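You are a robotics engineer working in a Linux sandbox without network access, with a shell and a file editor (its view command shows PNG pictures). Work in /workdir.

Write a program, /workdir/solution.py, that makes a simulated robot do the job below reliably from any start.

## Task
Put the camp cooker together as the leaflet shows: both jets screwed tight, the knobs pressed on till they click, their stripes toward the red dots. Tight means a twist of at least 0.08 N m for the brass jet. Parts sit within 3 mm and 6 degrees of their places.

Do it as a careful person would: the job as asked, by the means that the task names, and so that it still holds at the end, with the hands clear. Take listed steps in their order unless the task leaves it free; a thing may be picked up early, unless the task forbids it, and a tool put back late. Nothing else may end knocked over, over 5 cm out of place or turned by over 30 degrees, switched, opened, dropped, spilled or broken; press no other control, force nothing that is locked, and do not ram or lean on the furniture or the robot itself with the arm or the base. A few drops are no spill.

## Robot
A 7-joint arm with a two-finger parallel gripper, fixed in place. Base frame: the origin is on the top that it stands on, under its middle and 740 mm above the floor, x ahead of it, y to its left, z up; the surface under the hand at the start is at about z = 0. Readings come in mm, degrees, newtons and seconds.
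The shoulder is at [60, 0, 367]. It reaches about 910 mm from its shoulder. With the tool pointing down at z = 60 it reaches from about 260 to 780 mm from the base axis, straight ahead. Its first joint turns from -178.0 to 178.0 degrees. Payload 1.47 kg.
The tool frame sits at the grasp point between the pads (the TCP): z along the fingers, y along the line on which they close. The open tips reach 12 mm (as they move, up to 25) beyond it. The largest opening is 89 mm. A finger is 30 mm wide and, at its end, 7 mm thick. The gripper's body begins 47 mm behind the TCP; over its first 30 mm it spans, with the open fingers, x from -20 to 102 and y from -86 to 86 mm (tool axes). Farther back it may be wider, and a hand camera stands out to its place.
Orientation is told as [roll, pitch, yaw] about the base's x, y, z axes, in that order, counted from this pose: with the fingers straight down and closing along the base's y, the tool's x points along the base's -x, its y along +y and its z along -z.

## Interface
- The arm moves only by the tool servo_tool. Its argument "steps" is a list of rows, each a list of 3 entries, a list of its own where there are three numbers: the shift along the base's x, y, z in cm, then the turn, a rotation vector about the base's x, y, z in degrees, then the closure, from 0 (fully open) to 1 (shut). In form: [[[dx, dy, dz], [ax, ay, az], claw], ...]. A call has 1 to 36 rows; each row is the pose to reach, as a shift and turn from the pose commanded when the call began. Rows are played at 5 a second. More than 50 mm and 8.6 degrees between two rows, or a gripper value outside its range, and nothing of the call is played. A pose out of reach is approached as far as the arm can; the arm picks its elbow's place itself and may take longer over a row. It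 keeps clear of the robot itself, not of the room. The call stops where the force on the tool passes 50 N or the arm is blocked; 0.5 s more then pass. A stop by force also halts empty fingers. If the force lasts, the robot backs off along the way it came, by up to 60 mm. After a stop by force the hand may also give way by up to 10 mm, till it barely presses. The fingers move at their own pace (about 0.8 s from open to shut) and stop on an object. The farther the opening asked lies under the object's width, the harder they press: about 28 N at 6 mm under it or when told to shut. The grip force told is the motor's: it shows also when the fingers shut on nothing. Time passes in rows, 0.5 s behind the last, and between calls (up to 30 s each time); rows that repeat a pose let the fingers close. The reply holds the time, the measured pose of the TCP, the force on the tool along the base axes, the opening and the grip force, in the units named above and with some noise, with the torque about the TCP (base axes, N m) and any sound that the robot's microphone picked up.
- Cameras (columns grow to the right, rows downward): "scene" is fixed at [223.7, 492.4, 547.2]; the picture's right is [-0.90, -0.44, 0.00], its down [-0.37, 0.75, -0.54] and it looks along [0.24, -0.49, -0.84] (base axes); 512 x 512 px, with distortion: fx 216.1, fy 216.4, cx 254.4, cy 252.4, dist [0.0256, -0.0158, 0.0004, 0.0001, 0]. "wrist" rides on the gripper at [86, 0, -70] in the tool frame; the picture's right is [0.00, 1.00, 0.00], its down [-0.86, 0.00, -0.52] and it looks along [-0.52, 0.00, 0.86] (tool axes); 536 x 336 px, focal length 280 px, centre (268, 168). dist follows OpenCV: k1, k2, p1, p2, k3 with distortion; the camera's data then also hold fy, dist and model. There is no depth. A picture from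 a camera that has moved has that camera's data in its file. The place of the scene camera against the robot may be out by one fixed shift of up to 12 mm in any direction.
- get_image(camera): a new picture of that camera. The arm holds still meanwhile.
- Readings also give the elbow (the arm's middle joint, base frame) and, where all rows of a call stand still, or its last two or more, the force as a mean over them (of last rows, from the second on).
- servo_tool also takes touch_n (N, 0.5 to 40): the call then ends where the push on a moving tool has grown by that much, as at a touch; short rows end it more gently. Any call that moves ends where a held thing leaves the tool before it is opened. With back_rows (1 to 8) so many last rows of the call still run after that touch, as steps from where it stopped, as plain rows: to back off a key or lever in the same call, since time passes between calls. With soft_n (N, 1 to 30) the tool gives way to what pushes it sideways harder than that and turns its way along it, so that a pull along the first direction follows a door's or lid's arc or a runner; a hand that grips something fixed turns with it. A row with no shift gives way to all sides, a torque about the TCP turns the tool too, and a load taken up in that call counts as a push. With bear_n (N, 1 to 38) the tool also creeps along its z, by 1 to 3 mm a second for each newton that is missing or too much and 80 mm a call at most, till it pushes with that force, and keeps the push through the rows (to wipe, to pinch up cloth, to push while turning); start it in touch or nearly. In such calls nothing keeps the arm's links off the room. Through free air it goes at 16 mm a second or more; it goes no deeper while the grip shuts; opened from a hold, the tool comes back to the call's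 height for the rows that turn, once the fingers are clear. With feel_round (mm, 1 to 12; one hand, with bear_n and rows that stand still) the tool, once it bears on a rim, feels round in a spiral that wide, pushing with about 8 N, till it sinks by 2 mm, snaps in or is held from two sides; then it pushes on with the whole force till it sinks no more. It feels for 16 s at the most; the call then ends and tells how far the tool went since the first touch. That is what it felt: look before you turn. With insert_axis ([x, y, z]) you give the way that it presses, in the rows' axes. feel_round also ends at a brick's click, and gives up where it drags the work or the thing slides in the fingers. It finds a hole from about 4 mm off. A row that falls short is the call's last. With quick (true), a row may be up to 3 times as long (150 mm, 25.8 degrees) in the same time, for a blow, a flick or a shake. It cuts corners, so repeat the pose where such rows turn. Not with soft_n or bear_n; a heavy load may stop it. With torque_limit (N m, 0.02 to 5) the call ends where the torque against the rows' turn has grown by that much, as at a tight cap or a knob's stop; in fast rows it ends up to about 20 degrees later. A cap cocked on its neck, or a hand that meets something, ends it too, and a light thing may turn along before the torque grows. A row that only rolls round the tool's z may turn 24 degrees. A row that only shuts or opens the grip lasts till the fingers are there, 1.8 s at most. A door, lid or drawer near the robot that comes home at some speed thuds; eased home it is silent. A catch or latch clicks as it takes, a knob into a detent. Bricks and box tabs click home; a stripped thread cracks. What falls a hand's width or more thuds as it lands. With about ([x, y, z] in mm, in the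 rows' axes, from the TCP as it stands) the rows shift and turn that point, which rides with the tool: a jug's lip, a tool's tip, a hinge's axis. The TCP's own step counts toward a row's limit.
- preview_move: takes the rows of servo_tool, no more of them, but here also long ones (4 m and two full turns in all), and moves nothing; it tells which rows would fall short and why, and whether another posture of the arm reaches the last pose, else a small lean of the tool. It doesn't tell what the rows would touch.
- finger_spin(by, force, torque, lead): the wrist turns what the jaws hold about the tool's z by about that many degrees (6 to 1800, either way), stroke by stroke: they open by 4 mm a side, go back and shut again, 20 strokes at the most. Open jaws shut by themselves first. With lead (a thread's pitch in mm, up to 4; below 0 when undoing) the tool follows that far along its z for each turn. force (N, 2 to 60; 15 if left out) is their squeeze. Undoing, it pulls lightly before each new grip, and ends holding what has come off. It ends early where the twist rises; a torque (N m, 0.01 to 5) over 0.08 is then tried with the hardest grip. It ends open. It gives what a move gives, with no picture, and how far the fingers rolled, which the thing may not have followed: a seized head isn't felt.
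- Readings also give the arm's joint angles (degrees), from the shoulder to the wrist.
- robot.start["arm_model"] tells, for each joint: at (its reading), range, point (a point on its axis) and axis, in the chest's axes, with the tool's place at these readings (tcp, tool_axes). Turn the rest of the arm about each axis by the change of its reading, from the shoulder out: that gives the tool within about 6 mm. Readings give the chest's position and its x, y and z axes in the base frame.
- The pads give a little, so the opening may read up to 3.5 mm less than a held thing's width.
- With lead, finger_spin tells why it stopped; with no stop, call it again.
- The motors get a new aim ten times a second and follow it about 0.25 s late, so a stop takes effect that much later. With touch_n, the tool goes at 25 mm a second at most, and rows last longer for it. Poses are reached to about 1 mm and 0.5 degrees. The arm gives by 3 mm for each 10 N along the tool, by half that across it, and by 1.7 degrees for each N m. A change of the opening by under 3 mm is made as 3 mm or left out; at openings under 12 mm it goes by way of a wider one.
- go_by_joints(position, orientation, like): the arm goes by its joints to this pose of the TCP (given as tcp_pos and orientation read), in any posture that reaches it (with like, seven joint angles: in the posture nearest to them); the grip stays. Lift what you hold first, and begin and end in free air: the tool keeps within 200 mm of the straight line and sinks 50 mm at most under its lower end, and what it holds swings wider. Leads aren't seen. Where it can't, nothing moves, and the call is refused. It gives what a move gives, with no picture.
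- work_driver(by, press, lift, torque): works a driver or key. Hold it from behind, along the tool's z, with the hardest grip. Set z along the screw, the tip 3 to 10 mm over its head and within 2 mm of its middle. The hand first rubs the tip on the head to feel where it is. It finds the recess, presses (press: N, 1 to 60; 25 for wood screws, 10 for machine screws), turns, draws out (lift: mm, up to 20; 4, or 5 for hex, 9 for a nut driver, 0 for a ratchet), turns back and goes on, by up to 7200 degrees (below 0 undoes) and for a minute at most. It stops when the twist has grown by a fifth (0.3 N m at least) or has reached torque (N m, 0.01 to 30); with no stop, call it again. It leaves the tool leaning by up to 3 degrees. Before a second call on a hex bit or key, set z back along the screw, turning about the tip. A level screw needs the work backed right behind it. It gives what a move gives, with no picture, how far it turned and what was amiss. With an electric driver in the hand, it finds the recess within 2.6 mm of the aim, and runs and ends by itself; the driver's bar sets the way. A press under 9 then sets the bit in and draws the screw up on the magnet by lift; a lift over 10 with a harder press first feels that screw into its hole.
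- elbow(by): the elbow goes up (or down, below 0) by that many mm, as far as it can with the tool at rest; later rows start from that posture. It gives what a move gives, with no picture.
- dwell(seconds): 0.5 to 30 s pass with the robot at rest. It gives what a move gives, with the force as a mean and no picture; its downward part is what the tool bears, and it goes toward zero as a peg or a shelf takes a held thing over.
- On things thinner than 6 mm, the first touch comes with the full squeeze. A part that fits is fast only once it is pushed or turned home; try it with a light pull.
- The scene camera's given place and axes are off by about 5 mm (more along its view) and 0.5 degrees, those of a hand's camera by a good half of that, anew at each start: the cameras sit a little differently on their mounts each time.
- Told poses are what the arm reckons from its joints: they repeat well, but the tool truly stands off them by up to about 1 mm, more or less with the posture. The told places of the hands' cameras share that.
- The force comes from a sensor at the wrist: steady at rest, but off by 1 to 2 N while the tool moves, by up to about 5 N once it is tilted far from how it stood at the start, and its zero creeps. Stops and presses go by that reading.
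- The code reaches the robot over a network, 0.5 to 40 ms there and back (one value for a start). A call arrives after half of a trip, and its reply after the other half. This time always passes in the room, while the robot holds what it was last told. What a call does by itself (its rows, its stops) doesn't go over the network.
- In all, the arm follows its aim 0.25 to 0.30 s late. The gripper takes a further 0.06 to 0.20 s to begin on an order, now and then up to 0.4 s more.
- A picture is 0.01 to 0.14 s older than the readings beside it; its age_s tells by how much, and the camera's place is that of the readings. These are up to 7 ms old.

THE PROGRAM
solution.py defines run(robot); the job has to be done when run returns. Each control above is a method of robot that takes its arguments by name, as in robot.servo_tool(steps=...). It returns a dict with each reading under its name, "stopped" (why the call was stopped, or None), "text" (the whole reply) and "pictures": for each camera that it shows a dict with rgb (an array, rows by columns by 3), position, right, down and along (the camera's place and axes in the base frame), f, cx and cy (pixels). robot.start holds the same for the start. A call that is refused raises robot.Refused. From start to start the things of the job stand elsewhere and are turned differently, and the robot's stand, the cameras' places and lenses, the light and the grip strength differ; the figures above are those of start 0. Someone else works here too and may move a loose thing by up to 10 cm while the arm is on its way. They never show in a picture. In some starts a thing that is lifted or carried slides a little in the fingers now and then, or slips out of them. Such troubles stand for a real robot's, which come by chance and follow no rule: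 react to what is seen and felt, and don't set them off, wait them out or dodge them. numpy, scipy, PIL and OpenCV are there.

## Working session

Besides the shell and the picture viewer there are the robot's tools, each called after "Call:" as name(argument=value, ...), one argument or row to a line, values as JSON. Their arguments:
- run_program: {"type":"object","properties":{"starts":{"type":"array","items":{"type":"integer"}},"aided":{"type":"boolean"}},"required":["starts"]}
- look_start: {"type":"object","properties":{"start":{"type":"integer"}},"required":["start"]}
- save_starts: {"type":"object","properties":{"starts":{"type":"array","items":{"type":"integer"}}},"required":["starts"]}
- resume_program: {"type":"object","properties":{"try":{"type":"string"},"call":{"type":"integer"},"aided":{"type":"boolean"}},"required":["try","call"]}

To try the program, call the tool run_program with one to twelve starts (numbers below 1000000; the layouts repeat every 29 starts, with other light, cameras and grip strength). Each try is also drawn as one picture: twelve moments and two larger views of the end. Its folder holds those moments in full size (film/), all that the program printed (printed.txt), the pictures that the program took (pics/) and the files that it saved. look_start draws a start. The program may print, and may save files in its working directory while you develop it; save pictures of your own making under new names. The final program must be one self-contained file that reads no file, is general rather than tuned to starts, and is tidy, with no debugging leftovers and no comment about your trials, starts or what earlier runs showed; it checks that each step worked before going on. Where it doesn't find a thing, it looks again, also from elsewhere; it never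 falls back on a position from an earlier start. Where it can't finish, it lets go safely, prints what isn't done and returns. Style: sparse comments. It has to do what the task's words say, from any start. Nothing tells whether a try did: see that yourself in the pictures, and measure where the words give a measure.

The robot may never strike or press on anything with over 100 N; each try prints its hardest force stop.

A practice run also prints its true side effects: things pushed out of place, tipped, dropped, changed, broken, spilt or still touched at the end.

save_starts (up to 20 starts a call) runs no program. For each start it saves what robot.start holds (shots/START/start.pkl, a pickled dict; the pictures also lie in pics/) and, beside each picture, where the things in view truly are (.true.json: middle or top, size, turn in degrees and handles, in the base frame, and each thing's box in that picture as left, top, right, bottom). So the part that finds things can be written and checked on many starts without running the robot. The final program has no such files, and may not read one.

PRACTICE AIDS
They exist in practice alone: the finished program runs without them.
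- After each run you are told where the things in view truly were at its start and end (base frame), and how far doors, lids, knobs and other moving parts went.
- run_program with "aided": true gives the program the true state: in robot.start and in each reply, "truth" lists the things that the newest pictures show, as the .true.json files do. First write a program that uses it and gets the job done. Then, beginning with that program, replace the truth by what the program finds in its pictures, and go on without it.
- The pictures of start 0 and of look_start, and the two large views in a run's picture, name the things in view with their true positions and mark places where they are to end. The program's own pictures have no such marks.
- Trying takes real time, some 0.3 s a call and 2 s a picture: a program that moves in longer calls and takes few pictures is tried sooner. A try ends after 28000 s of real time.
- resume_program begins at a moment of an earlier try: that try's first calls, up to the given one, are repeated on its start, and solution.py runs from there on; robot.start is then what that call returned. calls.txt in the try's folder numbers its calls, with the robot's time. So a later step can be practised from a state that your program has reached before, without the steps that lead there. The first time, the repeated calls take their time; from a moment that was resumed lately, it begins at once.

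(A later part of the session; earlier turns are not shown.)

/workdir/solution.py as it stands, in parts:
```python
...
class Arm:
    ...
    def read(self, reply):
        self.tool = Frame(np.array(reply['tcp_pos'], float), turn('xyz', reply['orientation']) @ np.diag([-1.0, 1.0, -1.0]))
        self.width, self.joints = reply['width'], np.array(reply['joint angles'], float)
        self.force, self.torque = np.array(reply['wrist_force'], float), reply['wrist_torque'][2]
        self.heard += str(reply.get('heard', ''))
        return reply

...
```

View /workdir/runs/113_start166/film.png

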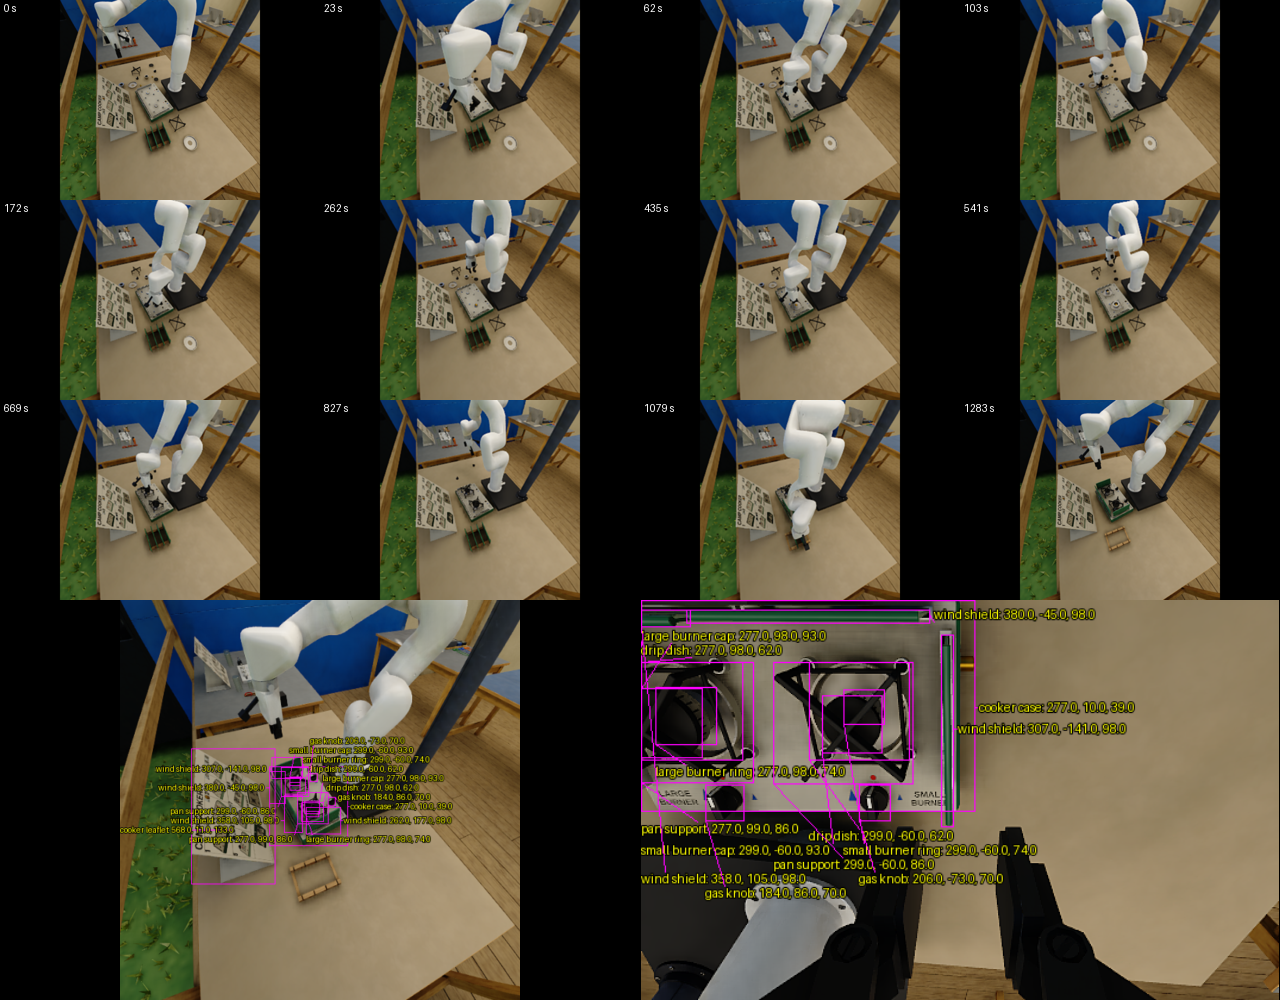

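```bash
cd /workdir && cat src/a_arm.py src/b_view.py
```

```text
"""Assemble the camp cooker with the hand's camera and the wrist's force sensor.

Lengths are in mm and angles in degrees. A tool pose is a point, a heading (the side
that the hand's camera stands out to), a lean about the closing line, toward the camera,
and a roll to the side.
"""
from collections import namedtuple
from contextlib import suppress

import cv2
import numpy as np
from scipy.ndimage import gaussian_filter1d
from scipy.optimize import least_squares
from scipy.sparse import diags
from scipy.sparse.csgraph import dijkstra
from scipy.spatial.transform import Rotation

UP = np.array([0.0, 0.0, 1.0])
SHOULDER = np.array([60.0, 0.0, 367.0])
POST = np.array([-110.0, 160.0, 0.0])
Pose = namedtuple('Pose', 'p heading lean roll', defaults=[0.0])


class Trouble(Exception):
    """A step did not work."""


class Lost(Trouble):
    """Things are not where they were seen."""


class Frame(namedtuple('Frame', 'p R')):
    """A place and its axes."""

    def place(self, points):
        return np.asarray(points, float) @ self.R.T + self.p

    def local(self, points):
        return (np.asarray(points, float) - self.p) @ self.R

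    def __mul__(self, other):
        return Frame(self.place(other.p), self.R @ other.R)

    def inverse(self):
        return Frame(-self.p @ self.R, self.R.T)

    @property
    def yaw(self):
        return np.degrees(np.arctan2(self.R[1, 0], self.R[0, 0]))

    @property
    def tilt(self):
        return np.degrees(np.arccos(min(self.R[2, 2], 1.0)))


def upright(x, y, z=0.0, yaw=0.0):
    return Frame(np.array([x, y, z], float), turn('z', yaw))


def close_to(a, b, shift, swing):
    change = a.inverse() * b
    return np.linalg.norm(change.p) < shift and abs(change.yaw) < swing


def wrap(angle, period=360.0):
    return (angle + period / 2) % period - period / 2


def turn(axis, angle):
    return Rotation.from_euler(axis, angle, degrees=True).as_matrix()


def unit(angle):
    return np.array([np.cos(np.radians(angle)), np.sin(np.radians(angle)), 0.0])


def axes(heading, lean, roll=0.0):
    return turn('ZYX', [heading, lean, roll]) @ np.diag([1.0, -1.0, -1.0])


def polar(p):
    x, y = p[0] - SHOULDER[0], p[1]
    return np.hypot(x, y), np.degrees(np.arctan2(y, x))


def from_polar(radius, bearing, z):
    return SHOULDER * [1, 1, 0] + radius * unit(bearing) + z * UP


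def twist(pose):
    """The roll of the last joint that a pose needs, roughly."""
    return wrap(pose.heading - polar(pose.p)[1])


def facing(bearing):
    """The base's frame, turned about the first joint."""
    return upright(SHOULDER[0], 0, 0, bearing) * upright(-SHOULDER[0], 0)


def dodge(pose):
    """How far the elbow has to swing aside for the arm to reach round the stand's post."""
    return max(polar(pose.p)[1] - 88, 0.0)


def raised(pose, dz):
    return shifted(pose, dz * UP)


def shifted(pose, way):
    return pose._replace(p=pose.p + way)


def wrist_point(pose):
    """Where the sixth joint stands when the elbow is upright."""
    z = tool_at(pose).R[:, 2]
    top = pose.p - 247 * z
    out = unit(polar(top)[1])
    out = out - z * (out @ z)
    return top - 76 * out / np.linalg.norm(out)


def strain(pose):
    """By how much a pose is too near or too far, bends the wrist back, or brings the arm too close to the stand's post."""
    wrist, z = wrist_point(pose), tool_at(pose).R[:, 2]
    (radius, bearing), span = polar(wrist), np.linalg.norm(wrist - SHOULDER)
    rise = np.arctan2(wrist[2] - SHOULDER[2], radius) + np.arccos(np.clip((span ** 2 - 34700) / (595 * span), -1, 1))
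    elbow = from_polar(298 * np.cos(rise), bearing, SHOULDER[2] + 298 * np.sin(rise))
    tool_pitch, forearm_pitch = (np.degrees(np.arctan2(way @ unit(bearing), -way[2])) for way in (z, wrist - elbow))
    to_post = min(np.linalg.norm((p - POST)[:2]) for p in (facing(-dodge(pose)).place(elbow), wrist))
    return max(0.0, 146 - radius, span - 625, (125 - to_post) / 2, 5 * (tool_pitch - forearm_pitch - 66))


def eased(pose):
    """The pose, shifted outward or inward till the arm takes it without strain."""
    step = unit(polar(pose.p)[1]) * (3 if polar(wrist_point(pose))[0] < 380 else -3)
    for _ in range(100):
        if strain(pose) == 0:
            break
        pose = shifted(pose, step)
    return pose


def tool_at(pose):
    return Frame(pose.p, axes(*pose[1:]))


def pose_of(tool):
    return Pose(tool.p.copy(), *Rotation.from_matrix(tool.R @ np.diag([1, -1, -1])).as_euler('ZYX', degrees=True))


def straight(a, b, step):
    swing = wrap(np.subtract(b[1:], a[1:]))
    n = int(max(np.linalg.norm(b.p - a.p) / step, np.abs(swing).sum() / 8)) + 1
    return [Pose(a.p + (b.p - a.p) * t, *(a[1:] + swing * t)) for t in np.arange(1, n + 1) / n]


class Arm:
    """Plays absolute poses, keeping track of the pose that is commanded."""

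    def __init__(self, robot):
        self.robot = robot
        self.claw, self.heard, self.cramped = 0.0, '', False
        self.read(robot.start)
        self.aim = self.tool

    def read(self, reply):
        self.tool = Frame(np.array(reply['tcp_pos'], float), turn('xyz', reply['orientation']) @ np.diag([-1.0, 1.0, -1.0]))
        self.width, self.joints = reply['width'], np.array(reply['joint angles'], float)
        self.force, self.torque = np.array(reply['wrist_force'], float), reply['wrist_torque'][2]
        self.heard += str(reply.get('heard', ''))
        return reply

    @property
    def pose(self):
        return pose_of(self.aim)

    def through(self, poses, step):
        return [row for a, b in zip([self.pose] + poses, poses) for row in straight(a, b, step)]

    def play(self, poses, **options):
        """Returns why the arm stopped, or None."""
        tools = [tool_at(pose) for pose in self.through(poses, 48)]
        for first in range(0, len(tools), 36):
            rows = [[((tool.p - self.aim.p) / 10).tolist(), Rotation.from_matrix(tool.R @ self.aim.R.T).as_rotvec(degrees=True).tolist(),
                     self.claw] for tool in tools[first:first + 36]]
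            reply = self.read(self.robot.servo_tool(steps=rows, **options))
            self.aim = tools[first + len(rows) - 1]
            if reply['stopped'] or 'out of reach' in reply['text']:
                self.aim, self.cramped = self.tool, not reply['stopped']
                return reply['stopped'] or 'out of reach'
        return None

    def follow(self, poses):
        stopped = self.play(poses)
        if stopped:
            raise Trouble(stopped)

    def line(self, goal, step=20.0):
        self.follow(straight(self.pose, goal, step) + [goal])

    def touch(self, goal, step=2.0, force=4.0):
        """Moves toward the goal, and tells whether something was in the way."""
        return self.play(straight(self.pose, goal, step), touch_n=force) is not None

    def wipe(self, goal):
        """Moves to the goal while bearing down lightly."""
        self.play([self.pose] * 4 + straight(self.pose, goal, 3), bear_n=6, insert_axis=[0, 0, -1])
        self.aim = self.tool

    def feel(self):
        """Bears down lightly and feels round for a hole; tells whether it found one."""
        rows = [[[0, 0, 0], [0, 0, 0], self.claw]] * 2
        reply = self.read(self.robot.servo_tool(steps=rows, bear_n=9, feel_round=4, insert_axis=[0, 0, -1]))
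        self.aim = self.tool
        return 'sank' in (reply['stopped'] or '')

    def hop(self, pose, like=None):
        """Goes by the joints, so that the elbow ends as upright as the post allows."""
        orientation = Rotation.from_matrix(tool_at(pose).R @ np.diag([-1, 1, -1])).as_euler('xyz', degrees=True)
        aside = dodge(pose)
        like = like or [polar(pose.p)[1] - aside, -20, aside, 140, -aside, 50, aside - twist(pose)]
        reply = self.read(self.robot.go_by_joints(position=pose.p.tolist(), orientation=orientation.tolist(), like=like))
        self.aim = self.tool if reply['stopped'] else tool_at(pose)
        if reply['stopped']:
            raise Trouble(reply['stopped'])
        self.follow([pose])

    def set_elbow(self, aside):
        first, second, third, *rest = self.joints.tolist()
        if abs(third - aside) > 14:
            with suppress(self.robot.Refused):
                self.hop(self.pose, [first + third - aside, second, aside, *rest])

    def glide(self, way, step):
        """Follows a way round the robot; the elbow sags sideways in swings and turns, and is set right again."""
        rows = self.through(way, step)
        while rows:
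            start = self.pose
            swung = [abs(polar(row.p)[1] - polar(start.p)[1]) > 35 or abs(dodge(row) - dodge(start)) > 15
                     or abs(twist(row) - twist(start)) > polar(row.p)[0] / 4 for row in rows]
            count = swung.index(True) + 1 if any(swung) else len(rows)
            self.follow(rows[:count])
            self.set_elbow(max(dodge(row) for row in rows[count - 1:]))
            rows = rows[count:]

    def untangle(self):
        """Brings the arm back to its usual posture if it has left it; drawing the hand outward frees the elbow from the post."""
        askew = abs(self.joints[2] - dodge(self.pose)) > 35 or abs(self.joints[4]) > 85 or self.pose.lean < -35
        for _ in range(5 * bool(self.cramped or askew)):
            blocked = self.play(rise(self.pose, 200))
            (radius, bearing), self.cramped = polar(self.tool.p), False
            if not blocked:
                with suppress(self.robot.Refused):
                    return self.hop(eased(Pose(from_polar(max(radius, 340), bearing, 240), bearing, 0.0)))
            self.touch(shifted(self.pose, 35 * np.sign(450 - radius) * unit(bearing) + 10 * UP), 8)

    def jaws(self, opening):
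        self.claw = float(np.clip(1 - opening / 89.0, 0, 1))
        self.play([self.pose])


# ---------------------------------------------------------------- pictures

def finger_reach(opening):
    """How far the fingertips reach beyond the TCP."""
    return np.sqrt(55.0 ** 2 - ((opening - 18) / 2) ** 2) - 30


class View:
    """One picture of the hand's camera, and what is read from it."""

    def __init__(self, picture, tool, opening):
        self.rgb = cv2.GaussianBlur(picture['rgb'].astype(np.float32), (0, 0), 0.6)
        self.rgb *= np.clip(155 / (np.percentile(self.rgb[..., 1], 90) + 1), 0.8, 6)
        R = np.column_stack([picture[k] for k in ('right', 'down', 'along')])
        self.told = Frame(np.array(picture['position'], float), Rotation.from_matrix(R).as_matrix())
        self.wrist = Frame(tool.p, np.column_stack([turn('z', polar(tool.p)[1])[:, :2], tool.R[:, 2]]))
        self.camera, self.tool, self.told_tool = self.told, tool, tool
        self.f, self.centre = picture['f'], np.array([picture['cx'], picture['cy']]) - 0.5
        self.opening = opening
        self.correct(np.zeros(9))

    def correct(self, mount):
        """Applies the camera's shift and turn on its mount and the wrist's error, and masks the fingers."""
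        self.tool, camera = (nudged(f, np.r_[0, 0, 0, mount[6:]], self.wrist) for f in (self.told_tool, self.told))
        self.camera = nudged(camera, mount[:6], camera)
        self.free = np.zeros(self.rgb.shape[:2], np.float32)
        self.free[4:-4, 4:-4] = 1
        inner, tip = self.opening / 2, finger_reach(self.opening)
        margin = 0.7 if mount.any() else 3.0
        for side in (-1, 1):
            corners = [(x * (15 + margin), side * (inner + y), tip + z) for x in (-1, 1)
                       for y, z in ((-margin, margin), (7 + margin, margin), (16 + margin, -20), (-margin, -60), (34, -60))]
            hull = cv2.convexHull(self.project(self.tool.place(corners)).round().astype(np.int32))
            cv2.fillConvexPoly(self.free, hull, 0)

    def project(self, points):
        q = self.camera.local(points)
        return q[..., :2] / np.maximum(q[..., 2:], 1.0) * self.f + self.centre

    def on_plane(self, pixels, z):
        rays = np.insert((np.asarray(pixels) - self.centre) / self.f, 2, 1, axis=-1) @ self.camera.R.T
        return self.camera.p + rays * ((z - self.camera.p[2]) / np.minimum(rays[..., 2:], -1e-3))

    @staticmethod
    def sample(image, pixels, mode=cv2.INTER_LINEAR):
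        maps = np.resize(pixels.astype(np.float32), (pixels.size // 8192 + 1, min(pixels.size // 2 + 1, 4096), 2))
        values = cv2.remap(image, maps, None, mode).reshape(-1, *image.shape[2:])
        return values[:pixels.size // 2].reshape(pixels.shape[:-1] + image.shape[2:])

    def sees(self, points):
        return self.sample(self.free, self.project(points), cv2.INTER_NEAREST) > 0

    def edges(self, rows, reach):
        """Looks across each model edge for the picture's edge: its pixel, normal and strength."""
        points, outward, along, polarity = rows[:, :3], rows[:, 3:6], rows[:, 6:9], rows[:, 9:]
        at = self.project(points)
        normal = (self.project(points + 0.1 * along) - at)[:, ::-1] * [-1, 1]
        normal /= np.linalg.norm(normal, axis=1, keepdims=True) + 1e-9
        normal *= np.where(((self.project(points + 0.1 * outward) - at) * normal).sum(1, keepdims=True) < 0, -1, 1)
        offsets = np.arange(-reach - 1, reach + 1.01, 0.5)
        profile = self.sample(self.rgb, at[:, None] + offsets[:, None] * normal[:, None], cv2.INTER_CUBIC)
        step, offsets = profile[:, 2:] - profile[:, :-2], offsets[1:-1]
        slope = np.where(polarity == 0, np.sqrt((step ** 2).mean(2)), polarity * step.mean(2))
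        peak = (slope[:, 1:-1] >= slope[:, 2:]) & (slope[:, 1:-1] > slope[:, :-2])
        merit = peak * np.sqrt(np.maximum(slope[:, 1:-1], 0)) * np.exp(-0.7 * (offsets[1:-1] / reach) ** 2)
        k = merit.argmax(1) + 1
        a, b, c = (slope[np.arange(len(k)), k + i] for i in (-1, 0, 1))
        found = at + normal * (offsets[k] + np.clip(0.25 * (a - c) / (a - 2 * b + c - 1e-6), -0.5, 0.5))[:, None]
        return found, normal, b * (merit.max(1) > 0)


def moved(rows, frame):
    return np.column_stack([frame.place(rows[:, :3]), rows[:, 3:6] @ frame.R.T, rows[:, 6:9] @ frame.R.T, rows[:, 9]])


def match(view, shape, frame, reach, masked=True):
    """The shape's points that have an edge near, their misses in pixels, the misses' gradients, and the count in view."""
    rows = moved(shape(frame.local(view.camera.p)), frame)
    rows = rows[view.sees(rows[:, :3]) | (not masked)]
    found, normal, strength = view.edges(rows, reach)
    keep = (strength > 5) & ((view.sample(view.free, found, cv2.INTER_NEAREST) > 0) | (not masked))
    points, found, normal = rows[keep, :3], found[keep], normal[keep]
    q = view.camera.local(points)
    gradient = np.column_stack([normal, -(normal * q[:, :2]).sum(1) / q[:, 2]]) * view.f / q[:, 2:]
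    return points, ((view.project(points) - found) * normal).sum(1), gradient @ view.camera.R.T, len(rows)


def lever(points, gradient, centre, R):
    """How the misses change with a shift and a turn about the centre, along the axes R."""
    return np.column_stack([gradient @ R, np.radians(np.cross(points - centre, gradient) @ R)])


def robust_step(jacobian, miss, scale, spread, taken):
    step = np.zeros(len(spread))
    stiffness = (0.3 + scale) ** 2 / np.maximum(spread, 1e-4) ** 2
    for i in range(6):
        weighted = jacobian.T / (1 + ((miss + jacobian @ step) / (scale * (3, 2, 1)[min(i, 2)])) ** 2) ** 2
        step = -np.linalg.solve(weighted @ jacobian + np.diag(stiffness), weighted @ miss + stiffness * taken)
    return step


def nudged(frame, step, pivot):
    R = Rotation.from_rotvec(pivot.R @ step[3:], degrees=True).as_matrix()
    return Frame(pivot.p + pivot.R @ step[:3] + R @ (frame.p - pivot.p), R @ frame.R)


def agreement(shape, frame, views):
    """The share of the shape's visible edges that the pictures show where they should be."""
    found = [match(view, shape, frame, 1.5) for view in views]
    return sum((np.abs(m[1]) < 0.9).sum() for m in found) / max(sum(m[3] for m in found), 12)


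def fit(shape, frame, views, spread, reaches=(5, 3, 2, 1.5, 1.5), pivot=None):
    """Moves the shape onto the pictures' edges; spread tells how free each shift and turn is."""
    pivot, taken, start = pivot or frame, np.zeros(6), frame
    for reach in reaches:
        points, miss, gradient = (np.concatenate(part) for part in list(zip(*(match(v, shape, frame, reach) for v in views)))[:3])
        centre = pivot.p + pivot.R @ taken[:3]
        taken = taken + robust_step(lever(points, gradient, centre, pivot.R), miss, reach / 3, np.array(spread, float), taken)
        frame = nudged(start, taken, pivot)
    return frame, agreement(shape, frame, views)


def calibrate(shape, frames, views):
    """Finds the camera's error on its mount, and the shape's place, from where each view alone puts the shape."""
    spread = np.array([20, 20, 0.3, 1e-3, 1e-3, 5, 3, 3, 3, 0.3, 0.3, 0.3, 0.2, 0.2, 0.7])
    start = upright(*frames[0].p[:2], 0, frames[0].yaw)
    models = [shape(alone.local(view.camera.p))[:, :3] for view, alone in zip(views, frames)]
    models = [model[view.sees(alone.place(model))] for view, alone, model in zip(views, frames, models)]
    pixels = [view.project(alone.place(model)) for view, alone, model in zip(views, frames, models)]

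    def apply(x):
        for view in views:
            view.correct(x[6:])
        return nudged(start, x[:6], start)

    def misses(x):
        frame = apply(x * spread)
        return np.concatenate([x] + [0.1 * (v.project(frame.place(m)) - u).ravel() for v, m, u in zip(views, models, pixels)])

    taken = least_squares(misses, np.zeros(15), max_nfev=8).x * spread
    for reach in (4, 4, 3, 2, 1.5, 1.5):
        frame, jacobians, offsets = apply(taken), [], []
        for view in views:
            points, miss, gradient, _ = match(view, shape, frame, reach)
            jacobians.append(np.column_stack([lever(points, gradient, frame.p, start.R),
                                              -lever(points, gradient, *view.camera),
                                              -lever(points, gradient, *view.wrist)[:, 3:]]))
            offsets.append(miss)
            points, miss, gradient, _ = match(view, open_fingers, view.tool, reach, masked=False)
            jacobians.append(np.pad(-lever(points, gradient, *view.camera), ((0, 0), (6, 3))))
            offsets.append(miss)
        taken = taken + robust_step(np.vstack(jacobians), np.concatenate(offsets), reach / 3, spread, taken)
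    frame = apply(taken)
    return upright(*frame.p[:2], 0, frame.yaw), taken[6:]
```

```bash
cd /workdir && ./py <<'E'
import ast,re,collections
s=open('solution.py').read()
t=ast.parse(s)
names=collections.Counter(re.findall(r'[A-Za-z_][A-Za-z_0-9]*',s))
for n in ast.walk(t):
    if isinstance(n,(ast.FunctionDef,ast.ClassDef)) and names[n.name]<2: print('unused def',n.name)
for n in t.body:
    if isinstance(n,ast.Assign):
        for m in ast.walk(n.targets[0]):
            if isinstance(m,ast.Name) and names[m.id]<2: print('unused const',m.id)
for f in ast.walk(t):
    if isinstance(f,ast.FunctionDef):
        used={m.id for m in ast.walk(f) if isinstance(m,ast.Name) and isinstance(m.ctx,ast.Load)}
        for a in f.args.args:
            if a.arg not in used and a.arg!='self': print('unused arg',f.name,a.arg)
        for m in ast.walk(f):
            if isinstance(m,ast.Name) and isinstance(m.ctx,ast.Store) and m.id not in used and m.id!='_': print('unused var',f.name,m.id)
print(max(len(l) for l in s.split('\n')))
E
grep -n "#" solution.py | cut -c1-170
```

```text
unused def run
unused def __mul__
unused arg open_fingers eye
unused arg case_shape eye
unused arg dish_shape eye
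unused arg no_marks eye
unused arg rescue_shield seat
144
262:# ---------------------------------------------------------------- pictures
419:# ---------------------------------------------------------------- shapes
420:# A shape maps the eye's place to rows of: point, outward, along, polarity (1: darker inside).
635:# A sketch finds a thing from above: at a height, a tint is stronger at the first point of each pair.
637:# A hold: the fingertips' place on the part (lowest corner's height), the tool's heading there, the part's
638:# width there, and how far the fingers shift along the part when the tool leans.
687:# The two dark drawings at the leaflet's foot: points in them, and the ways from there to bare paper.
695:# ---------------------------------------------------------------- finding things
819:# ---------------------------------------------------------------- finding a part that fell
971:# ---------------------------------------------------------------- keeping clear
972:# A block stands on the table and is a row of: x, y, yaw, half length, half width, corner radius, top.
1113:# A gait: the length of a row, the clearance over things and over the table, and how widely and keenly things are avoided.
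1169:# ---------------------------------------------------------------- setting a fallen part right
1171:# A regrip: the pose that takes a part, its width there, and the lean and twist at which to leave it.
1173:# The cooker's right wall, and the place along it for leaning a shield.
1330:# ---------------------------------------------------------------- the job
1338:# A load: its kind, its frame in the tool's, its width, and the pose in which it was taken.
1383:    # ------------------------------------------------------------ looking round
1530:    # ------------------------------------------------------------ taking a part
1608:    # ------------------------------------------------------------ fitting a part
1801:    # ------------------------------------------------------------ setting a fallen part right
1972:    # ------------------------------------------------------------ the order of work
```

```bash
cd /workdir && cat show2.py; cat src/f_stray.py; ls runs/112_start85 | head -20; cat t_near.py | head -30
```

```text
import dev,cv2,sys,numpy as np
cols,k,r=int(sys.argv[1]),float(sys.argv[2]),sys.argv[3]; ims=[]
for c in sys.argv[4].split(','):
    im=cv2.imread(f'runs/{r}/pics/{int(c):03d}_wrist.png'); im=(255*(im/255)**.8).astype(np.uint8); im=cv2.resize(im,None,fx=k,fy=k,interpolation=cv2.INTER_AREA if k<1 else cv2.INTER_CUBIC); cv2.putText(im,c,(4,14),0,.5,(0,0,255),1); ims.append(im)
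dev.sheet(ims,cols)


# ---------------------------------------------------------------- finding a part that fell

def no_marks(eye):
    return np.zeros((0, 10))


def underside(radius, polarity):
    return lambda eye: circle(radius, 0, 16, polarity) if eye[2] < -0.3 * np.linalg.norm(eye) else no_marks(eye)


def ring_marks(eye):
    return circle(16.2, 34 * (eye[2] > 0), 24) if abs(eye[2]) > 0.3 * np.linalg.norm(eye) else no_marks(eye)


def knob_marks(eye):
    return rectangle(7.5, 0, 6.05, 2.05, 25, [7, 2], -1) if eye[2] > 0.3 * np.linalg.norm(eye) else underside(3.3, 1)(eye)


class Body:
    """A part in any position: its convex pieces, the marks within its outline, and the tilts and spins that it may lie at."""

    def __init__(self, kind, pieces, marks, tilts, spins=(0,), outline=None):
        self.corners, self.marks, self.outline = np.vstack(pieces), marks, outline or solid(pieces)
        self.middle, self.size = kind.height / 2 * UP, np.ptp(self.corners, axis=0).max()
        self.kind, self.tilts, self.spins = kind, tilts, spins

    def shape(self, eye):
        return np.vstack([self.outline(eye), self.marks(eye)])

    def lowest(self, frame):
        return frame.place(self.corners)[:, 2].min()

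    def lies(self, tilt, step):
        """Frames at the tilt, with the part's middle over the origin and its lowest corner level with it."""
        yaws, spins = (np.arange(0, 360, step), self.spins) if tilt % 180 else (np.arange(0, self.kind.symmetry or 1, step), [0])
        turns = [turn('ZYZ', [yaw, tilt, spin]) for yaw in yaws for spin in spins]
        return [Frame(-R @ self.middle * [1, 1, 0] - (self.corners @ R[2]).min() * UP, R) for R in turns]


BODIES = {body.kind: body for body in (
    Body(JET, [drum((7.8, 0), (7.8, 10.7), (6.4, 11.9), (3, 13))], underside(3.3, 1), (0, 45, 90, 180)),
    Body(DISH, [drum((40, 0), (45.1, 14))], lambda eye: dish_shape(eye)[48:], (0, 15, 30)),
    *(Body(kind, [drum((19.5, 0), (19.5, 19)), drum((kind.half[0], 19), (kind.half[0], 34))], ring_marks, (0, 25, 80, 180))
      for kind in RINGS),
    *(Body(kind, [drum((15.3, 0), (15.3, 7)), drum((kind.half[0], 7), (kind.half[0], 13), (12, 15))], underside(15.3, 0),
           (0, 25, 160, 180)) for kind in CAPS),
    Body(SUPPORT, [box(44, 44, 0, 62)], no_marks, (0,), outline=support_shape),
    Body(KNOB, [drum((14.7, 0), (14.7, 10.4)), box(14.3, 3.7, 10.4, 25)], knob_marks, (0, 45, 90, 125, 180), (0, 90)),
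    Body(SHIELD, [np.vstack([box(70, 1, 0, 85), box(70, 3, 81, 83)])], lambda eye: rod(eye, (-70, 0, 82), (70, 0, 82), 3, 16, 0),
         (2, 18, 34, 50, 68, 88), (90,)))}


def contrast(kind, frame, views, shifts, reach):
    """How well the part's outline parts its tint from the ground, for each shift of the frame."""
    total, count = np.zeros(len(shifts)), np.zeros(len(shifts))
    for view, layers in views:
        near = np.flatnonzero(view.sees(frame.p + shifts))
        if len(near):
            camera = view.camera.p - shifts[near].mean(0)
            rows = moved(BODIES[kind].outline(frame.local(camera)), frame)
            inner, outer = (view.sample(layers, view.project(shifts[near, None] + rows[:, :3] + d * rows[:, 3:6]))
                            for d in (-min(reach, 1 if kind is SUPPORT else 9), reach))
            seen, step = inner[..., 0] * outer[..., 0], inner - outer
            merit = np.clip(step[..., 1] / kind.sketch.contrast, -1, 1)
            if kind.sketch.tint == 'pale':
                merit = np.maximum(merit, np.minimum(np.abs(step[..., 2]) / 0.2, 1) * inner[..., 3] * 0.7)
            total[near] += (merit * seen).mean(1)
            count[near] += seen.mean(1)
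    return total / np.maximum(count, 1.5)


def layered(kind, view):
    tint = tints(np.log(view.rgb + 8))
    grey = (np.abs(tint['yellow'] - np.percentile(tint['yellow'], 15)) < 0.12) & (tint['dark'] < -4.2)
    return view, np.dstack([view.free, tint[kind.sketch.tint], tint['dark'], grey]).astype(np.float32)


def grid(reach, step, heights):
    span = np.arange(-(reach // step), reach // step + 1) * step
    return np.array([(x, y, z) for x in span for y in span for z in heights], float)


def likely_places(kind, views, places, count):
    """The places, well apart, at which the part is most likely to rest."""
    body, layers, found = BODIES[kind], [layered(kind, view) for view in views], []
    lies = [lie for tilt in body.tilts for lie in body.lies(tilt, 1400 / body.size + 2)]
    merit = np.max([contrast(kind, lie, layers, places, body.size / 14 + 2) for lie in lies], axis=0)
    for _ in range(count):
        found.append(places[merit.argmax()])
        merit[np.linalg.norm(places - found[-1], axis=1) < body.size / 2 + 8] = -1
    return found


def ground(case, points):
    return DECK * np.all(np.abs(case.local(points)[..., :2]) < [172, 105], axis=-1)


def lie_of(kind, views, place, floor):
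    """How a part that rests near the place lies, as (merit, frame)."""
    body, layers, results = BODIES[kind], [layered(kind, view) for view in views], []
    step = 1.2 + body.size / 50
    shifts = place + grid(4 * step, step, np.arange(max(floor - place[2], -20), 25 if place[2] else 9, 4))
    for tilt in body.tilts:
        lies = body.lies(tilt, min(1000 / body.size, 24))
        merit = np.array([contrast(kind, lie, layers, shifts, step + 0.5) for lie in lies])
        starts = []
        for i in np.argsort(-merit.max(1)):
            if len(starts) < 4 and all(np.abs(lies[i].R - other.R).max() > 0.7 for other in starts):
                starts.append(lies[i]._replace(p=lies[i].p + shifts[merit[i].argmax()]))
        for frame in starts:
            spread = (3, 3, 3, 10, 10, 15 * bool(kind.symmetry))
            frame, share = fit(body.shape, frame, views, spread, (5, 4, 3, 2, 2, 1.5), frame._replace(p=frame.place(body.middle)))
            marks = sum((np.abs(m[1]) < 0.9).sum() - 0.4 * m[3] for m in (match(v, body.marks, frame, 1.5) for v in views))
            sunk = max(floor - body.lowest(frame) - 2, 0)
            tint = contrast(kind, frame, layers, np.zeros((1, 3)), 2)[0]
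            results.append((share + tint + np.clip(marks / 150, -0.2, 0.2) - sunk / 12, frame))
    return max(results, key=lambda result: result[0])


def stray_places(kind, point, reach, front, case, known):
    """Where a part may have come to rest: on the table, the cooker or a tall part, but not where its like is known to be."""
    places = point * [1, 1, 0] + grid(reach, 3 + BODIES[kind].size / 16, [0])
    places[:, 2] = ground(case, places)
    beside_stand = (places[:, 0] > 130) | (np.abs(places[:, 1] - 42) > 165)
    places = places[beside_stand & (polar(places.T)[0] < 850) & (front.local(places)[:, 0] > -150)]
    perches = []
    for other in known:
        apart = np.linalg.norm((places - other.frame.p)[:, :2], axis=1)
        if other.kind in (SUPPORT, SHIELD, RACK) and BODIES[kind].size > 40:
            perches += [[x, y, other.frame.p[2] + other.kind.height] for x, y, _ in places[apart < 60]]
        if any({kind, other.kind} <= alike for alike in ({kind}, {*RINGS}, {*CAPS, KNOB})):
            places = places[apart > max(min(other.kind.half), 12)]
    return np.vstack([places, *perches])


def find_stray(kind, views, point, reach, front, case, known, seat):
    """The likeliest frame, within reach of the point, of a part that is none of the known ones, as (merit, frame)."""
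    middle, places = BODIES[kind].middle, likely_places(kind, views, stray_places(kind, point, reach, front, case, known), 3)
    if np.linalg.norm((seat.p - point)[:2]) < 100:
        places.append(seat.p)
    places += [other.frame.place([0, side, RACK.height]) for other in known for side in (-22, 22)
               if kind is other.kind is SHIELD and other.frame.p[2] < DECK / 2 and np.linalg.norm((other.frame.p - point)[:2]) < 70]
    found = [lie_of(kind, views, place, ground(case, place)) for place in places]
    for other in known:
        if other.kind is kind:
            found = [(merit, frame) for merit, frame in found if np.linalg.norm(frame.place(middle) - other.frame.place(middle)) > 13
                     and not (kind is SHIELD and np.all(np.abs(other.frame.local(frame.p)) < [70, 12, 30]))]
        elif other.frame.p[2] < DECK / 2:
            found = [(merit, frame) for merit, frame in found if merit > 1.25 or np.linalg.norm((frame.place(middle) - other.frame.p)[:2]) > 18]
    return max(found, key=lambda f: f[0] - np.linalg.norm((f[1].p - point)[:2]) / 400 * (reach < 300), default=(0, None))
calls.txt
film
film.png
log.txt
pics
printed.txt
snap.json
solution.py
import dev,glob,json,os,numpy as np,cv2
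S=dev.load(); globals().update(S)
K={k.name:k for k in (JET,DISH,*RINGS,*CAPS,SUPPORT,KNOB,SHIELD)}
def F(f): return f and Frame(np.array(f[0]),np.array(f[1]))
def job_of(d):
    j=Job.__new__(Job); j.case,j.leaflet=F(d['case']),F(d['leaflet']); j.loose=[Part(K[n],F(f)) for n,f in d['loose']]; j.waiting=[]
    j.table=[np.array(p) for p in d['table']]; j.rack=[Part(RACK,F(f)) for f in d['rack']]; j.done,j.todo=list(STEPS[:d['done']]),list(STEPS[d['done']:]); return j
```

```bash
cd /workdir && cat src/g_room.py; cat dbg.py
```

```text
# ---------------------------------------------------------------- keeping clear
# A block stands on the table and is a row of: x, y, yaw, half length, half width, corner radius, top.

STAND_BLOCKS = [(-30, 41.5, 0, 167, 171.5, 0, 100), (60, 0, 0, 0, 0, 65, 420)]
CASE_BLOCKS = ([(6, 0, 0, 178, 105, 0, DECK)] + [(x, y, yaw, 74, 6, 0, SLOT_TOP) for x, y, yaw in SLOTS]
               + [(x, y, 0, 0, 0, radius, top) for x in SIDES
                  for y, radius, top in ((BURNER_Y, 14.5, 69), (BURNER_Y, 2.5, 77), (SPINDLE_Y, 3, 67))]
               + [(x + dx, BURNER_Y + dy, 0, 0, 0, 7, 63) for x in SIDES for dx, dy in CORNERS])
LEAFLET_BLOCKS = [(0, (193 + y) / 2, 0, 212, (193 - y) / 2, 0, min(268, 2 * y + 30)) for y in range(0, 135, 15)]
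UNDER_PLATE, DETOUR = 66.0, 6.0


def blocks_at(rows, frame):
    rows = np.array(rows, float)
    rows[:, [0, 1, 6]] = upright(*frame.p, frame.yaw).place(rows[:, [0, 1, 6]])
    rows[:, 2] += frame.yaw
    return rows


def distances(blocks, points):
    """How far each point is beside each block near by, and how far above its top."""
    middle = points[:, :2].mean(0)
    span = np.linalg.norm(points[:, :2] - middle, axis=1).max() + 40
    near = np.linalg.norm(blocks[:, :2] - middle, axis=1) < span + np.hypot(blocks[:, 3], blocks[:, 4]) + blocks[:, 5]
    x, y, yaw, length, width, radius, top = blocks[near & (blocks[:, 6] + 70 > points[:, 2].min())].T
    dx, dy, cos, sin = points[:, :1] - x, points[:, 1:2] - y, np.cos(np.radians(yaw)), np.sin(np.radians(yaw))
    u, v = np.abs(dx * cos + dy * sin) - length, np.abs(dy * cos - dx * sin) - width
    return np.hypot(np.maximum(u, 0), np.maximum(v, 0)) + np.minimum(np.maximum(u, v), 0) - radius, points[:, 2:] - top


def gap(blocks, points):
    """The least distance of the points from the blocks; heights are better known, so they count threefold."""
    beside, above = distances(blocks, points)
    return np.maximum(beside, 3 * above).min(initial=40)


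def hand_points(opening):
    """The hand's undersides, from the fingertips up to the wrist, in the tool's frame."""
    inner, tip = opening / 2, finger_reach(opening)
    faces = ((-15, 15, inner, inner + 7, tip, 5), (-15, 15, inner + 7, inner + 15, tip - 17, 8),
             (-15, 15, inner + 15, inner + 26, tip - 45, 10), (-22, 22, 0, inner + 42, -44, 15),
             (22, 103, 0, 13, -63, 7), (-40, 40, 0, 75, -75, 20), (-55, 55, 0, 75, -130, 28), (-70, 70, 0, 70, -200, 35))
    return np.array([(x, side * y, z) for x0, x1, y0, y1, z, step in faces for side in (-1, 1)
                     for x in np.linspace(x0, x1, int((x1 - x0) / step) + 2) for y in np.linspace(y0, y1, int((y1 - y0) / step) + 2)])


def grasp_pose(hold, frame, spin, lean):
    """The tool's pose for a hold on a part at the frame, with the hold turned by spin about the part's axis."""
    heading = frame.yaw + spin + hold.heading
    R, tip = axes(heading, lean), finger_reach(hold.width)
    p = (frame * upright(0, 0, 0, spin)).place([hold.x, hold.y, 0]) - R @ [hold.shift * np.clip(lean / 15, -1, 1), 0, tip - 6]
    p[2] = frame.p[2] + hold.tips - (R @ [15 * np.sign(lean), 0, tip])[2]
    return Pose(p, heading, lean)


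def side_look(shield):
    """A pose from which both ends of a shield and one of its faces show."""
    bearing = polar(shield.p)[1]
    heading = bearing + wrap(shield.yaw + 90 - bearing, 180)
    return Pose(shield.p + 160 * UP - 45 * unit(heading), heading, 0.0)


def reaching_gap(blocks, pose, hand, lift):
    """The gap round a hand whose fingertips may reach under the stand's plate, which is the first block, and lift there."""
    points, way = tool_at(pose).place(hand), tool_at(pose).R[:, 2]
    drawn_back = points + np.outer(np.maximum(UNDER_PLATE - lift - points[:, 2], 0) / way[2], way)
    return min(gap(blocks[1:], points), gap(blocks[:1], drawn_back))


def outside(pose, points):
    """The pose, shifted outward till the points that ride with the tool can rise past the stand's plate."""
    while gap(np.array(STAND_BLOCKS[:1]), tool_at(pose).place(points)) < 6:
        pose = shifted(pose, 2 * unit(polar(pose.p)[1]))
    return pose


def best_spin(kind, hold, frame, lean, blocks, lift):
    """The cheapest way round to take or leave a part at the frame, as (cost, spin)."""
    hand, best = hand_points(hold.width + kind.slack), (np.inf, 0)
    for spin in range(0, 360, kind.symmetry or 10):
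        pose = grasp_pose(hold, frame, spin, lean)
        tight = max(strain(pose), strain(raised(pose, lift)))
        cost = (twist(pose) / 90) ** 2 + tight
        if abs(twist(pose)) < 155 and tight < 25 and cost < best[0]:
            room = reaching_gap(blocks, pose, hand, 30)
            if room > 1:
                best = min(best, (cost + max(0, 12 - room) ** 2 / 5, spin))
    return best


Plan = namedtuple('Plan', 'cost part seat hold lean take leave')


def plan_move(part, seat, blocks, holds, leans):
    """The cheapest hold, lean and turns that bring the part to the seat."""
    best = Plan(np.inf, part, seat, None, 0, 0, 0)
    for lean in leans:
        for hold in holds:
            cost = abs(lean) / 3 + (lean / 12) ** 2
            if cost < best.cost:
                taking, take = best_spin(part.kind, hold, part.frame, lean, blocks, 10)
                leaving, leave = best_spin(part.kind, hold, seat, lean, blocks, part.kind.entry + 5)
                if cost + taking + leaving < best.cost:
                    best = Plan(cost + taking + leaving, part, seat, hold, lean, take, leave)
    return best


def plan_seating(part, seat, blocks):
    return plan_move(part, seat, blocks, part.kind.holds, part.kind.leans)


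def free_spots(table, blocks, start):
    """Spots among the known places on the table, the roomiest, handiest and nearest first, as (cost, spot)."""
    hull = cv2.convexHull(np.array(table, np.float32)[:, :2].copy())
    spots = [from_polar(radius, bearing, 0) for radius in range(300, 640, 30) for bearing in range(-160, 89, 4)]
    patch = np.vstack([circle(radius, 0, 16)[:, :3] for radius in (0, 25, 50)])
    return sorted(((40 - gap(blocks, patch + spot) + (abs(polar(spot)[0] - 380) + np.linalg.norm(spot - start)) / 20, spot)
                   for spot in spots if cv2.pointPolygonTest(hull, spot[:2].tolist(), False) > 0), key=lambda s: s[0])


def plan_detour(part, seat, blocks, table):
    """Sets the part down on a free spot, turned so that it can be seated from there."""
    best = Plan(np.inf, part, seat, None, 0, 0, 0)
    for count, (_, spot) in enumerate(free_spots(table, blocks, part.frame.p)[:12]):
        if count >= 3 and best.hold:
            break
        for yaw in (90, -90):
            rest = upright(*spot, polar(spot)[1] + yaw)
            if gap(blocks, rest.place(part.kind.points)) > 15:
                plan = plan_move(part, rest, blocks, part.kind.holds + part.kind.spare_holds, LEANS)
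                cost = plan.cost + plan_seating(Part(part.kind, rest), seat, blocks).cost + DETOUR
                if cost < best.cost:
                    best = plan._replace(cost=cost)
    return best


def rise(pose, z):
    """Poses that go up to the height z, or as straight up as the arm can."""
    top = raised(pose, max(z - pose.p[2], 0))
    return [eased(q) for q in straight(pose, top, 20) + [top]]


# A gait: the length of a row, the clearance over things and over the table, and how widely and keenly things are avoided.
Gait = namedtuple('Gait', 'step over floor berth care')
EMPTY, LADEN = Gait(45, 35, 75, 90, 0.1), Gait(22, 12, 38, 12, 1.0)


def clear_height(pose, points, blocks, gait):
    """The least height at which the points are clear of the table and of all blocks near by."""
    for limit in (-np.inf, 0):
        placed = tool_at(eased(pose)).place(points)
        beside, above = distances(blocks, placed)
        need = gait.over - above[beside < 0.6 * gait.step]
        pose = raised(pose, need.max(initial=max(gait.floor - placed[:, 2].min(), limit)))
    return pose.p[2]


def track(a, b, blocks, margin, care):
    """A smooth curve over the table from a to b; the more care, the farther it goes round things."""
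    xs, ys = np.arange(40, 760, 10), np.arange(-720, 720, 10)
    local = np.array([(x, y, 0) for x in xs for y in ys], float)
    cells = facing((polar(a)[1] + polar(b)[1]) / 2).place(local)
    beside, above = distances(blocks, cells)
    height, radius = (-above * (beside < margin)).max(1), polar(cells.T)[0]
    toll = 1 + care * (2 * (height > 0) + np.minimum(height, 150) / 25) + np.maximum(270 - radius, 0) / 10 + np.maximum(radius - 500, 0) / 30
    toll += np.maximum(270 - np.linalg.norm(cells - POST, axis=1), 0) / 10
    toll[np.abs(local[:, 1]) > 690] = 1e6
    steps = [(i, j) for i in range(-2, 3) for j in range(-2, 3) if np.gcd(i, j) == 1]
    graph = diags([toll * np.hypot(i, j) for i, j in steps], [i * len(ys) + j for i, j in steps], (len(cells), len(cells)))
    first, last = (np.linalg.norm(cells[:, :2] - p[:2], axis=1).argmin() for p in (a, b))
    _, onward = dijkstra(graph, indices=last, return_predecessors=True)
    curve = [a[:2]]
    while first != last:
        first = onward[first]
        curve.append(cells[first, :2])
    return np.vstack([a[:2], gaussian_filter1d(np.array(curve[:-1] + [b[:2]]), 1.5, axis=0, mode='nearest')[1:-1], b[:2]])


def route(start, goal, centre, points, blocks, gait):
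    """Poses that take the hand's points from start to goal, following the height of what lies under the centre's track."""
    a, b = (tool_at(q).place(centre) for q in (start, goal))
    curve = track(a, b, blocks, gait.berth, gait.care)
    along = np.cumsum([0, *np.linalg.norm(np.diff(curve, axis=0), axis=1) + 1e-6])
    first, last = (np.array([twist(q) + polar(q.p)[1] - polar(p)[1], q.lean, q.roll]) for q, p in ((start, a), (goal, b)))
    times = np.linspace(0, 1, int(max(1.2 * along[-1] / gait.step, np.linalg.norm(last - first) / 7)) + 2)
    poses = []
    for t in times:
        p = np.array([*(np.interp(t * along[-1], along, c) for c in curve.T), gait.floor])
        angles = first + t * (last - first) + [polar(p)[1], 0, 0]
        poses.append(Pose(p - axes(*angles) @ centre, *angles))
    heights = np.array([clear_height(q, points, blocks, gait) for q in poses])
    heights[[0, -1]] = np.maximum(heights[[0, -1]], [start.p[2], goal.p[2]])
    apart = np.abs(np.subtract.outer(*[np.arange(len(times))] * 2))
    heights = (heights - 0.9 * gait.step * np.maximum(apart - 1, 0)).max(1)
    way = [eased(raised(q, z - q.p[2])) for q, z in zip(poses, heights)]
    return rise(start, heights[0]) + way[1:] + rise(goal, heights[-1])[::-1] + [goal, goal]


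# ======== development log (not part of the final file)
np.set_printoptions(precision=1, suppress=True, linewidth=200)
import pickle as _pk, traceback as _tb, time as _time
_J = {}
_L = []
def _log(*a): _L.append(' '.join(map(str, ('[%d #%d %.0fs]' % (_J.get('n', 0), _J.get('pic', 0), _J.get('t', 0)), *a))))
def _wrap(cls, name, after=None, before=None):
    f = getattr(cls, name) if isinstance(cls, type) else cls[name]
    def g(*a, **k):
        if before: before(*a, **k)
        r = f(*a, **k)
        if after: after(r, *a, **k)
        return r
    setattr(cls, name, g) if isinstance(cls, type) else cls.__setitem__(name, g)
class _R:
    Refused = None
    def __init__(s, r): s.r = r; s.start = r.start; s.Refused = r.Refused
    def __getattr__(s, name):
        def call(**k):
            _J['n'] = _J.get('n', 0) + 1
            o = getattr(s.r, name)(**k); _J['t'] = o.get('t', _J.get('t', 0))
            if name == 'get_image': _J['pic'] = _J.get('pic', 0) + 1
            if 'truth' in o: _J['truth'] = o['truth']
            if 'joint angles' in o: _J['last'] = o
            st = o.get('stopped')
            so = [l for l in o['text'].split('\n') if l.startswith('stops so far')]
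            if so and so != _J.get('so'): _J['so'] = so; _log('STOP FORCE', so[0][13:], name, (st or '')[:70], o['tcp_pos'], o['joint angles'], o['wrist_force'])
            if name == 'finger_spin': _log('spin', o['tcp_pos'], st and st[:60], o.get('fingers rolled'), o.get('strokes'), o['wrist_torque'], o['width'])
            elif (st and 'changed by as much' not in st and 'sank' not in st) or 'out of reach' in o['text']: _log('STOP', name, st, o['tcp_pos'], o['wrist_force'], o['joint angles'], o['text'][-150:].replace('\n', '|') if not st else '')
            if 'heard' in o: _log('heard', o['heard'], o['wrist_force'])
            return o
        return call
def _fit_log(r, shape, frame, views, spread, *a, **k):
    if _J.get('fit'):
        d = frame.inverse() * r[0]; ax = views[0].tool.R
        _log('   ', _J['fit'], (r[0].p - frame.p) @ ax, Rotation.from_matrix(r[0].R @ frame.R.T).as_rotvec(degrees=True) @ ax, '%.2f' % r[1])
_wrap(globals(), 'fit', _fit_log)
def _tag(name):
    f = getattr(Job, name)
    def g(*a, **k):
        old = _J.get('fit'); _J['fit'] = name
        try: return f(*a, **k)
        finally: _J['fit'] = old
    setattr(Job, name, g)
for _n in ('grip', 'check_load', 'check_case', 'lean_on_wall'): _tag(_n)
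def _mute(name):
    f = globals()[name]
    def g(*a, **k):
        old = _J.get('fit'); _J['fit'] = None
        try: return f(*a, **k)
        finally: _J['fit'] = old
    globals()[name] = g
_mute('find_stray'); _mute('find_parts'); _mute('find_case')
def _plan_log(p, job, kind, seat):
    if p.hold is None: return _log('NO PLAN TROUBLE', kind.name, p.part.frame.p)
    a, b = grasp_pose(p.hold, p.part.frame, p.take, p.lean), grasp_pose(p.hold, p.seat, p.leave, p.lean)
    _log(kind.name.upper(), p.part.frame.p[:2], 'cost %.0f lean %d' % (p.cost, p.lean), 'detour' * (p.seat is not seat), *['r%d b%d t%d' % (*polar(q.p), twist(q)) for q in (a, b)])
_wrap(Job, 'choose', _plan_log)
def _touch_log(r, arm, goal, *a, **k):
    if r: _log('    touch', arm.tool.p - goal.p, arm.force, 'w', arm.width)
_wrap(Arm, 'touch', _touch_log)
_wrap(Job, 'thread', lambda r, job, pose: _log('    felt', (job.arm.tool.p - pose.p) @ turn('z', pose.heading)))
_wrap(Job, 'take', lambda r, job, plan: _log('    width', job.arm.width))
_wrap(Job, 'survey', lambda r, job: _log('SURVEY', len(job.loose), 'of', len(job.todo), job.case.p, '%.1f' % job.case.yaw, job.mount, job.leaflet and job.leaflet.p))
_wrap(Job, '__init__', lambda r, job, robot: _J.update(job=job))
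def _trouble(s, *a): Exception.__init__(s, *a); _log('TROUBLE', *a)
Trouble.__init__ = _trouble
_KINDS = {k.name: k for k in (JET, DISH, *RINGS, *CAPS, SUPPORT, KNOB, SHIELD)}
_SNAP = {}
def _f(f): return f and (f.p.tolist(), f.R.tolist())
def _F(f): return f and Frame(np.array(f[0]), np.array(f[1]))
def _snap(job, *a):
    _SNAP[_J.get('n', 0)] = dict(front=job.front.yaw, mount=job.mount.tolist(), case=_f(job.case), leaflet=_f(job.leaflet), loose=[(p.kind.name, _f(p.frame)) for p in job.loose],
        table=[p.tolist() for p in job.table], rack=[_f(f.frame) for f in job.rack], done=len(job.done), claw=job.arm.claw)
_wrap(Job, 'advance', before=lambda job: job.case and job.astray is None and _snap(job))
_tag('looks_seated')
_wrap(globals(), 'face_tint', lambda r, place, view: _log('FACE %.2f' % r, view.sees(place.place([[(x, 0, z) for x in range(-60, 61, 5)] for z in (44, 118)])).sum(1), place.local(view.camera.p)))
_wrap(Job, 'find_again', lambda r, job, part, view: _log('    again', part.frame.local(r.p), '%.1f' % (r.yaw - part.frame.yaw)))
_wrap(globals(), 'bead_offset', lambda r, place, view: _log('      bead', r, [(place.local(c), t) for c, t in _near(SHIELD, place.p)]))
def _near(kind, p):
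    T = sorted([t for t in _J.get('truth', []) if t['name'] == kind.name], key=lambda t: np.linalg.norm(np.array(t['centre']) - p))
    return [(np.array(t['centre']), t['tilt']) for t in T[:1]]
_wrap(Job, 'seek', lambda r, job, kind, *a: _log('SEEK', kind.name, '%.2f' % r[0], *([r[1].place(BODIES[kind].middle), 'tilt %.0f' % r[1].tilt, _near(kind, r[1].p)] if r[1] else [])))
_wrap(globals(), 'plan_regrip', lambda r, *a: _log('REGRIP cost %.0f' % r.cost, *([r.pose.p, 'tw %.0f' % twist(r.pose), r.pose.lean, '->', r.lean, '%.0f' % r.twist] if r.pose else [])))
_wrap(globals(), 'plan_rest', lambda r, *a: _log('  rest', r and (r.p, round(twist(r)))))
_wrap(Job, 'drag', before=lambda *a: _log('DRAG'))
_wrap(Job, 'take_by_edges', before=lambda job, f, pose, side: _log('EDGES', side, '%.0f' % twist(pose)))
_wrap(Job, 'lean_on_wall', lambda r, job: _log('LEANS'))
_wrap(Job, 'take_by_bead', before=lambda job, f, q: _log('LEANS take', job.case.local(f.p).round(), f.local(q.p)[0].round(), np.round([twist(q), *q[2:]])))
def _restore(d):
    survey = Job.survey
    def first(job):
        Job.survey = survey; job.lost = False; job.front = facing(d.get('front', 0))
        job.mount, job.case, job.leaflet = np.r_[d['mount'], 0, 0, 0][:9], _F(d['case']), _F(d['leaflet'])
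        job.loose = [Part(_KINDS[n], _F(f)) for n, f in d['loose']]; job.table = [np.array(p) for p in d['table']] + list(job.leaflet.place([(-200, 60, 0), (200, 60, 0)])); job.rack = [Part(RACK, _F(f)) for f in d['rack']]
        job.done, job.todo, job.arm.claw = list(STEPS[:d['done']]), list(STEPS[d['done']:]), d['claw']
    Job.survey = first
_run = run
def run(robot):
    t0 = _time.process_time()
    try: _run(_R(robot))
    except Exception: print(_tb.format_exc()[-600:])
    __import__('json').dump(_SNAP, open('snap.json', 'w'))
    open('log.txt', 'w').write('\n'.join(_L))
    print('\n'.join([l[:110] for l in _L if any(w in l for w in ('TROUBLE', 'FORCE', 'SURVEY', 'detour', 'SEEK', 'REGRIP', 'DRAG', 'EDGES', 'LEANS'))][:_J.get('lines', 18)]))
    print('END', _J['t'], 'todo', [k.name for k, _ in _J['job'].todo])
    _log('END cpu %.0f' % (_time.process_time() - t0))
_wrap(Arm, 'set_elbow', lambda r, arm, aside: aside > 5 and _log('      elbow %.0f b %.0f' % (aside, polar(arm.tool.p)[1]), _J['j0'], '->', arm.joints), before=lambda arm, aside: _J.update(j0=arm.joints[:3]))
_wrap(globals(), 'bead_shift', lambda r, f, view: _log('    shift %.1f' % r, [f.local(c) for c, t in _near(SHIELD, f.p)]))
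_wrap(Job, 'topple', before=lambda job, f, pose, way: _log('LEANS topple', job.case.local(pose.p), way @ job.case.R))
_wrap(Job, 'regrip', before=lambda job, plan: _log('LEANS regrip'))
def _untangle_log(arm):
    if arm.cramped or abs(arm.joints[2] - dodge(arm.pose)) > 35 or abs(arm.joints[4]) > 85: _log('DRAG? no, untangle', arm.cramped, arm.joints.round(), arm.tool.p.round())
_wrap(Arm, 'untangle', before=_untangle_log)
_wrap(globals(), 'plan_drag', lambda r, *a: _log('DRAG plan', r[0].p, '%.0f' % twist(r[0]), r[0].lean, r[1]))
_wrap(Job, 'draw_out', lambda r, job, o, a, b: _log('DRAG out', a.p, a.heading, a.lean))
```

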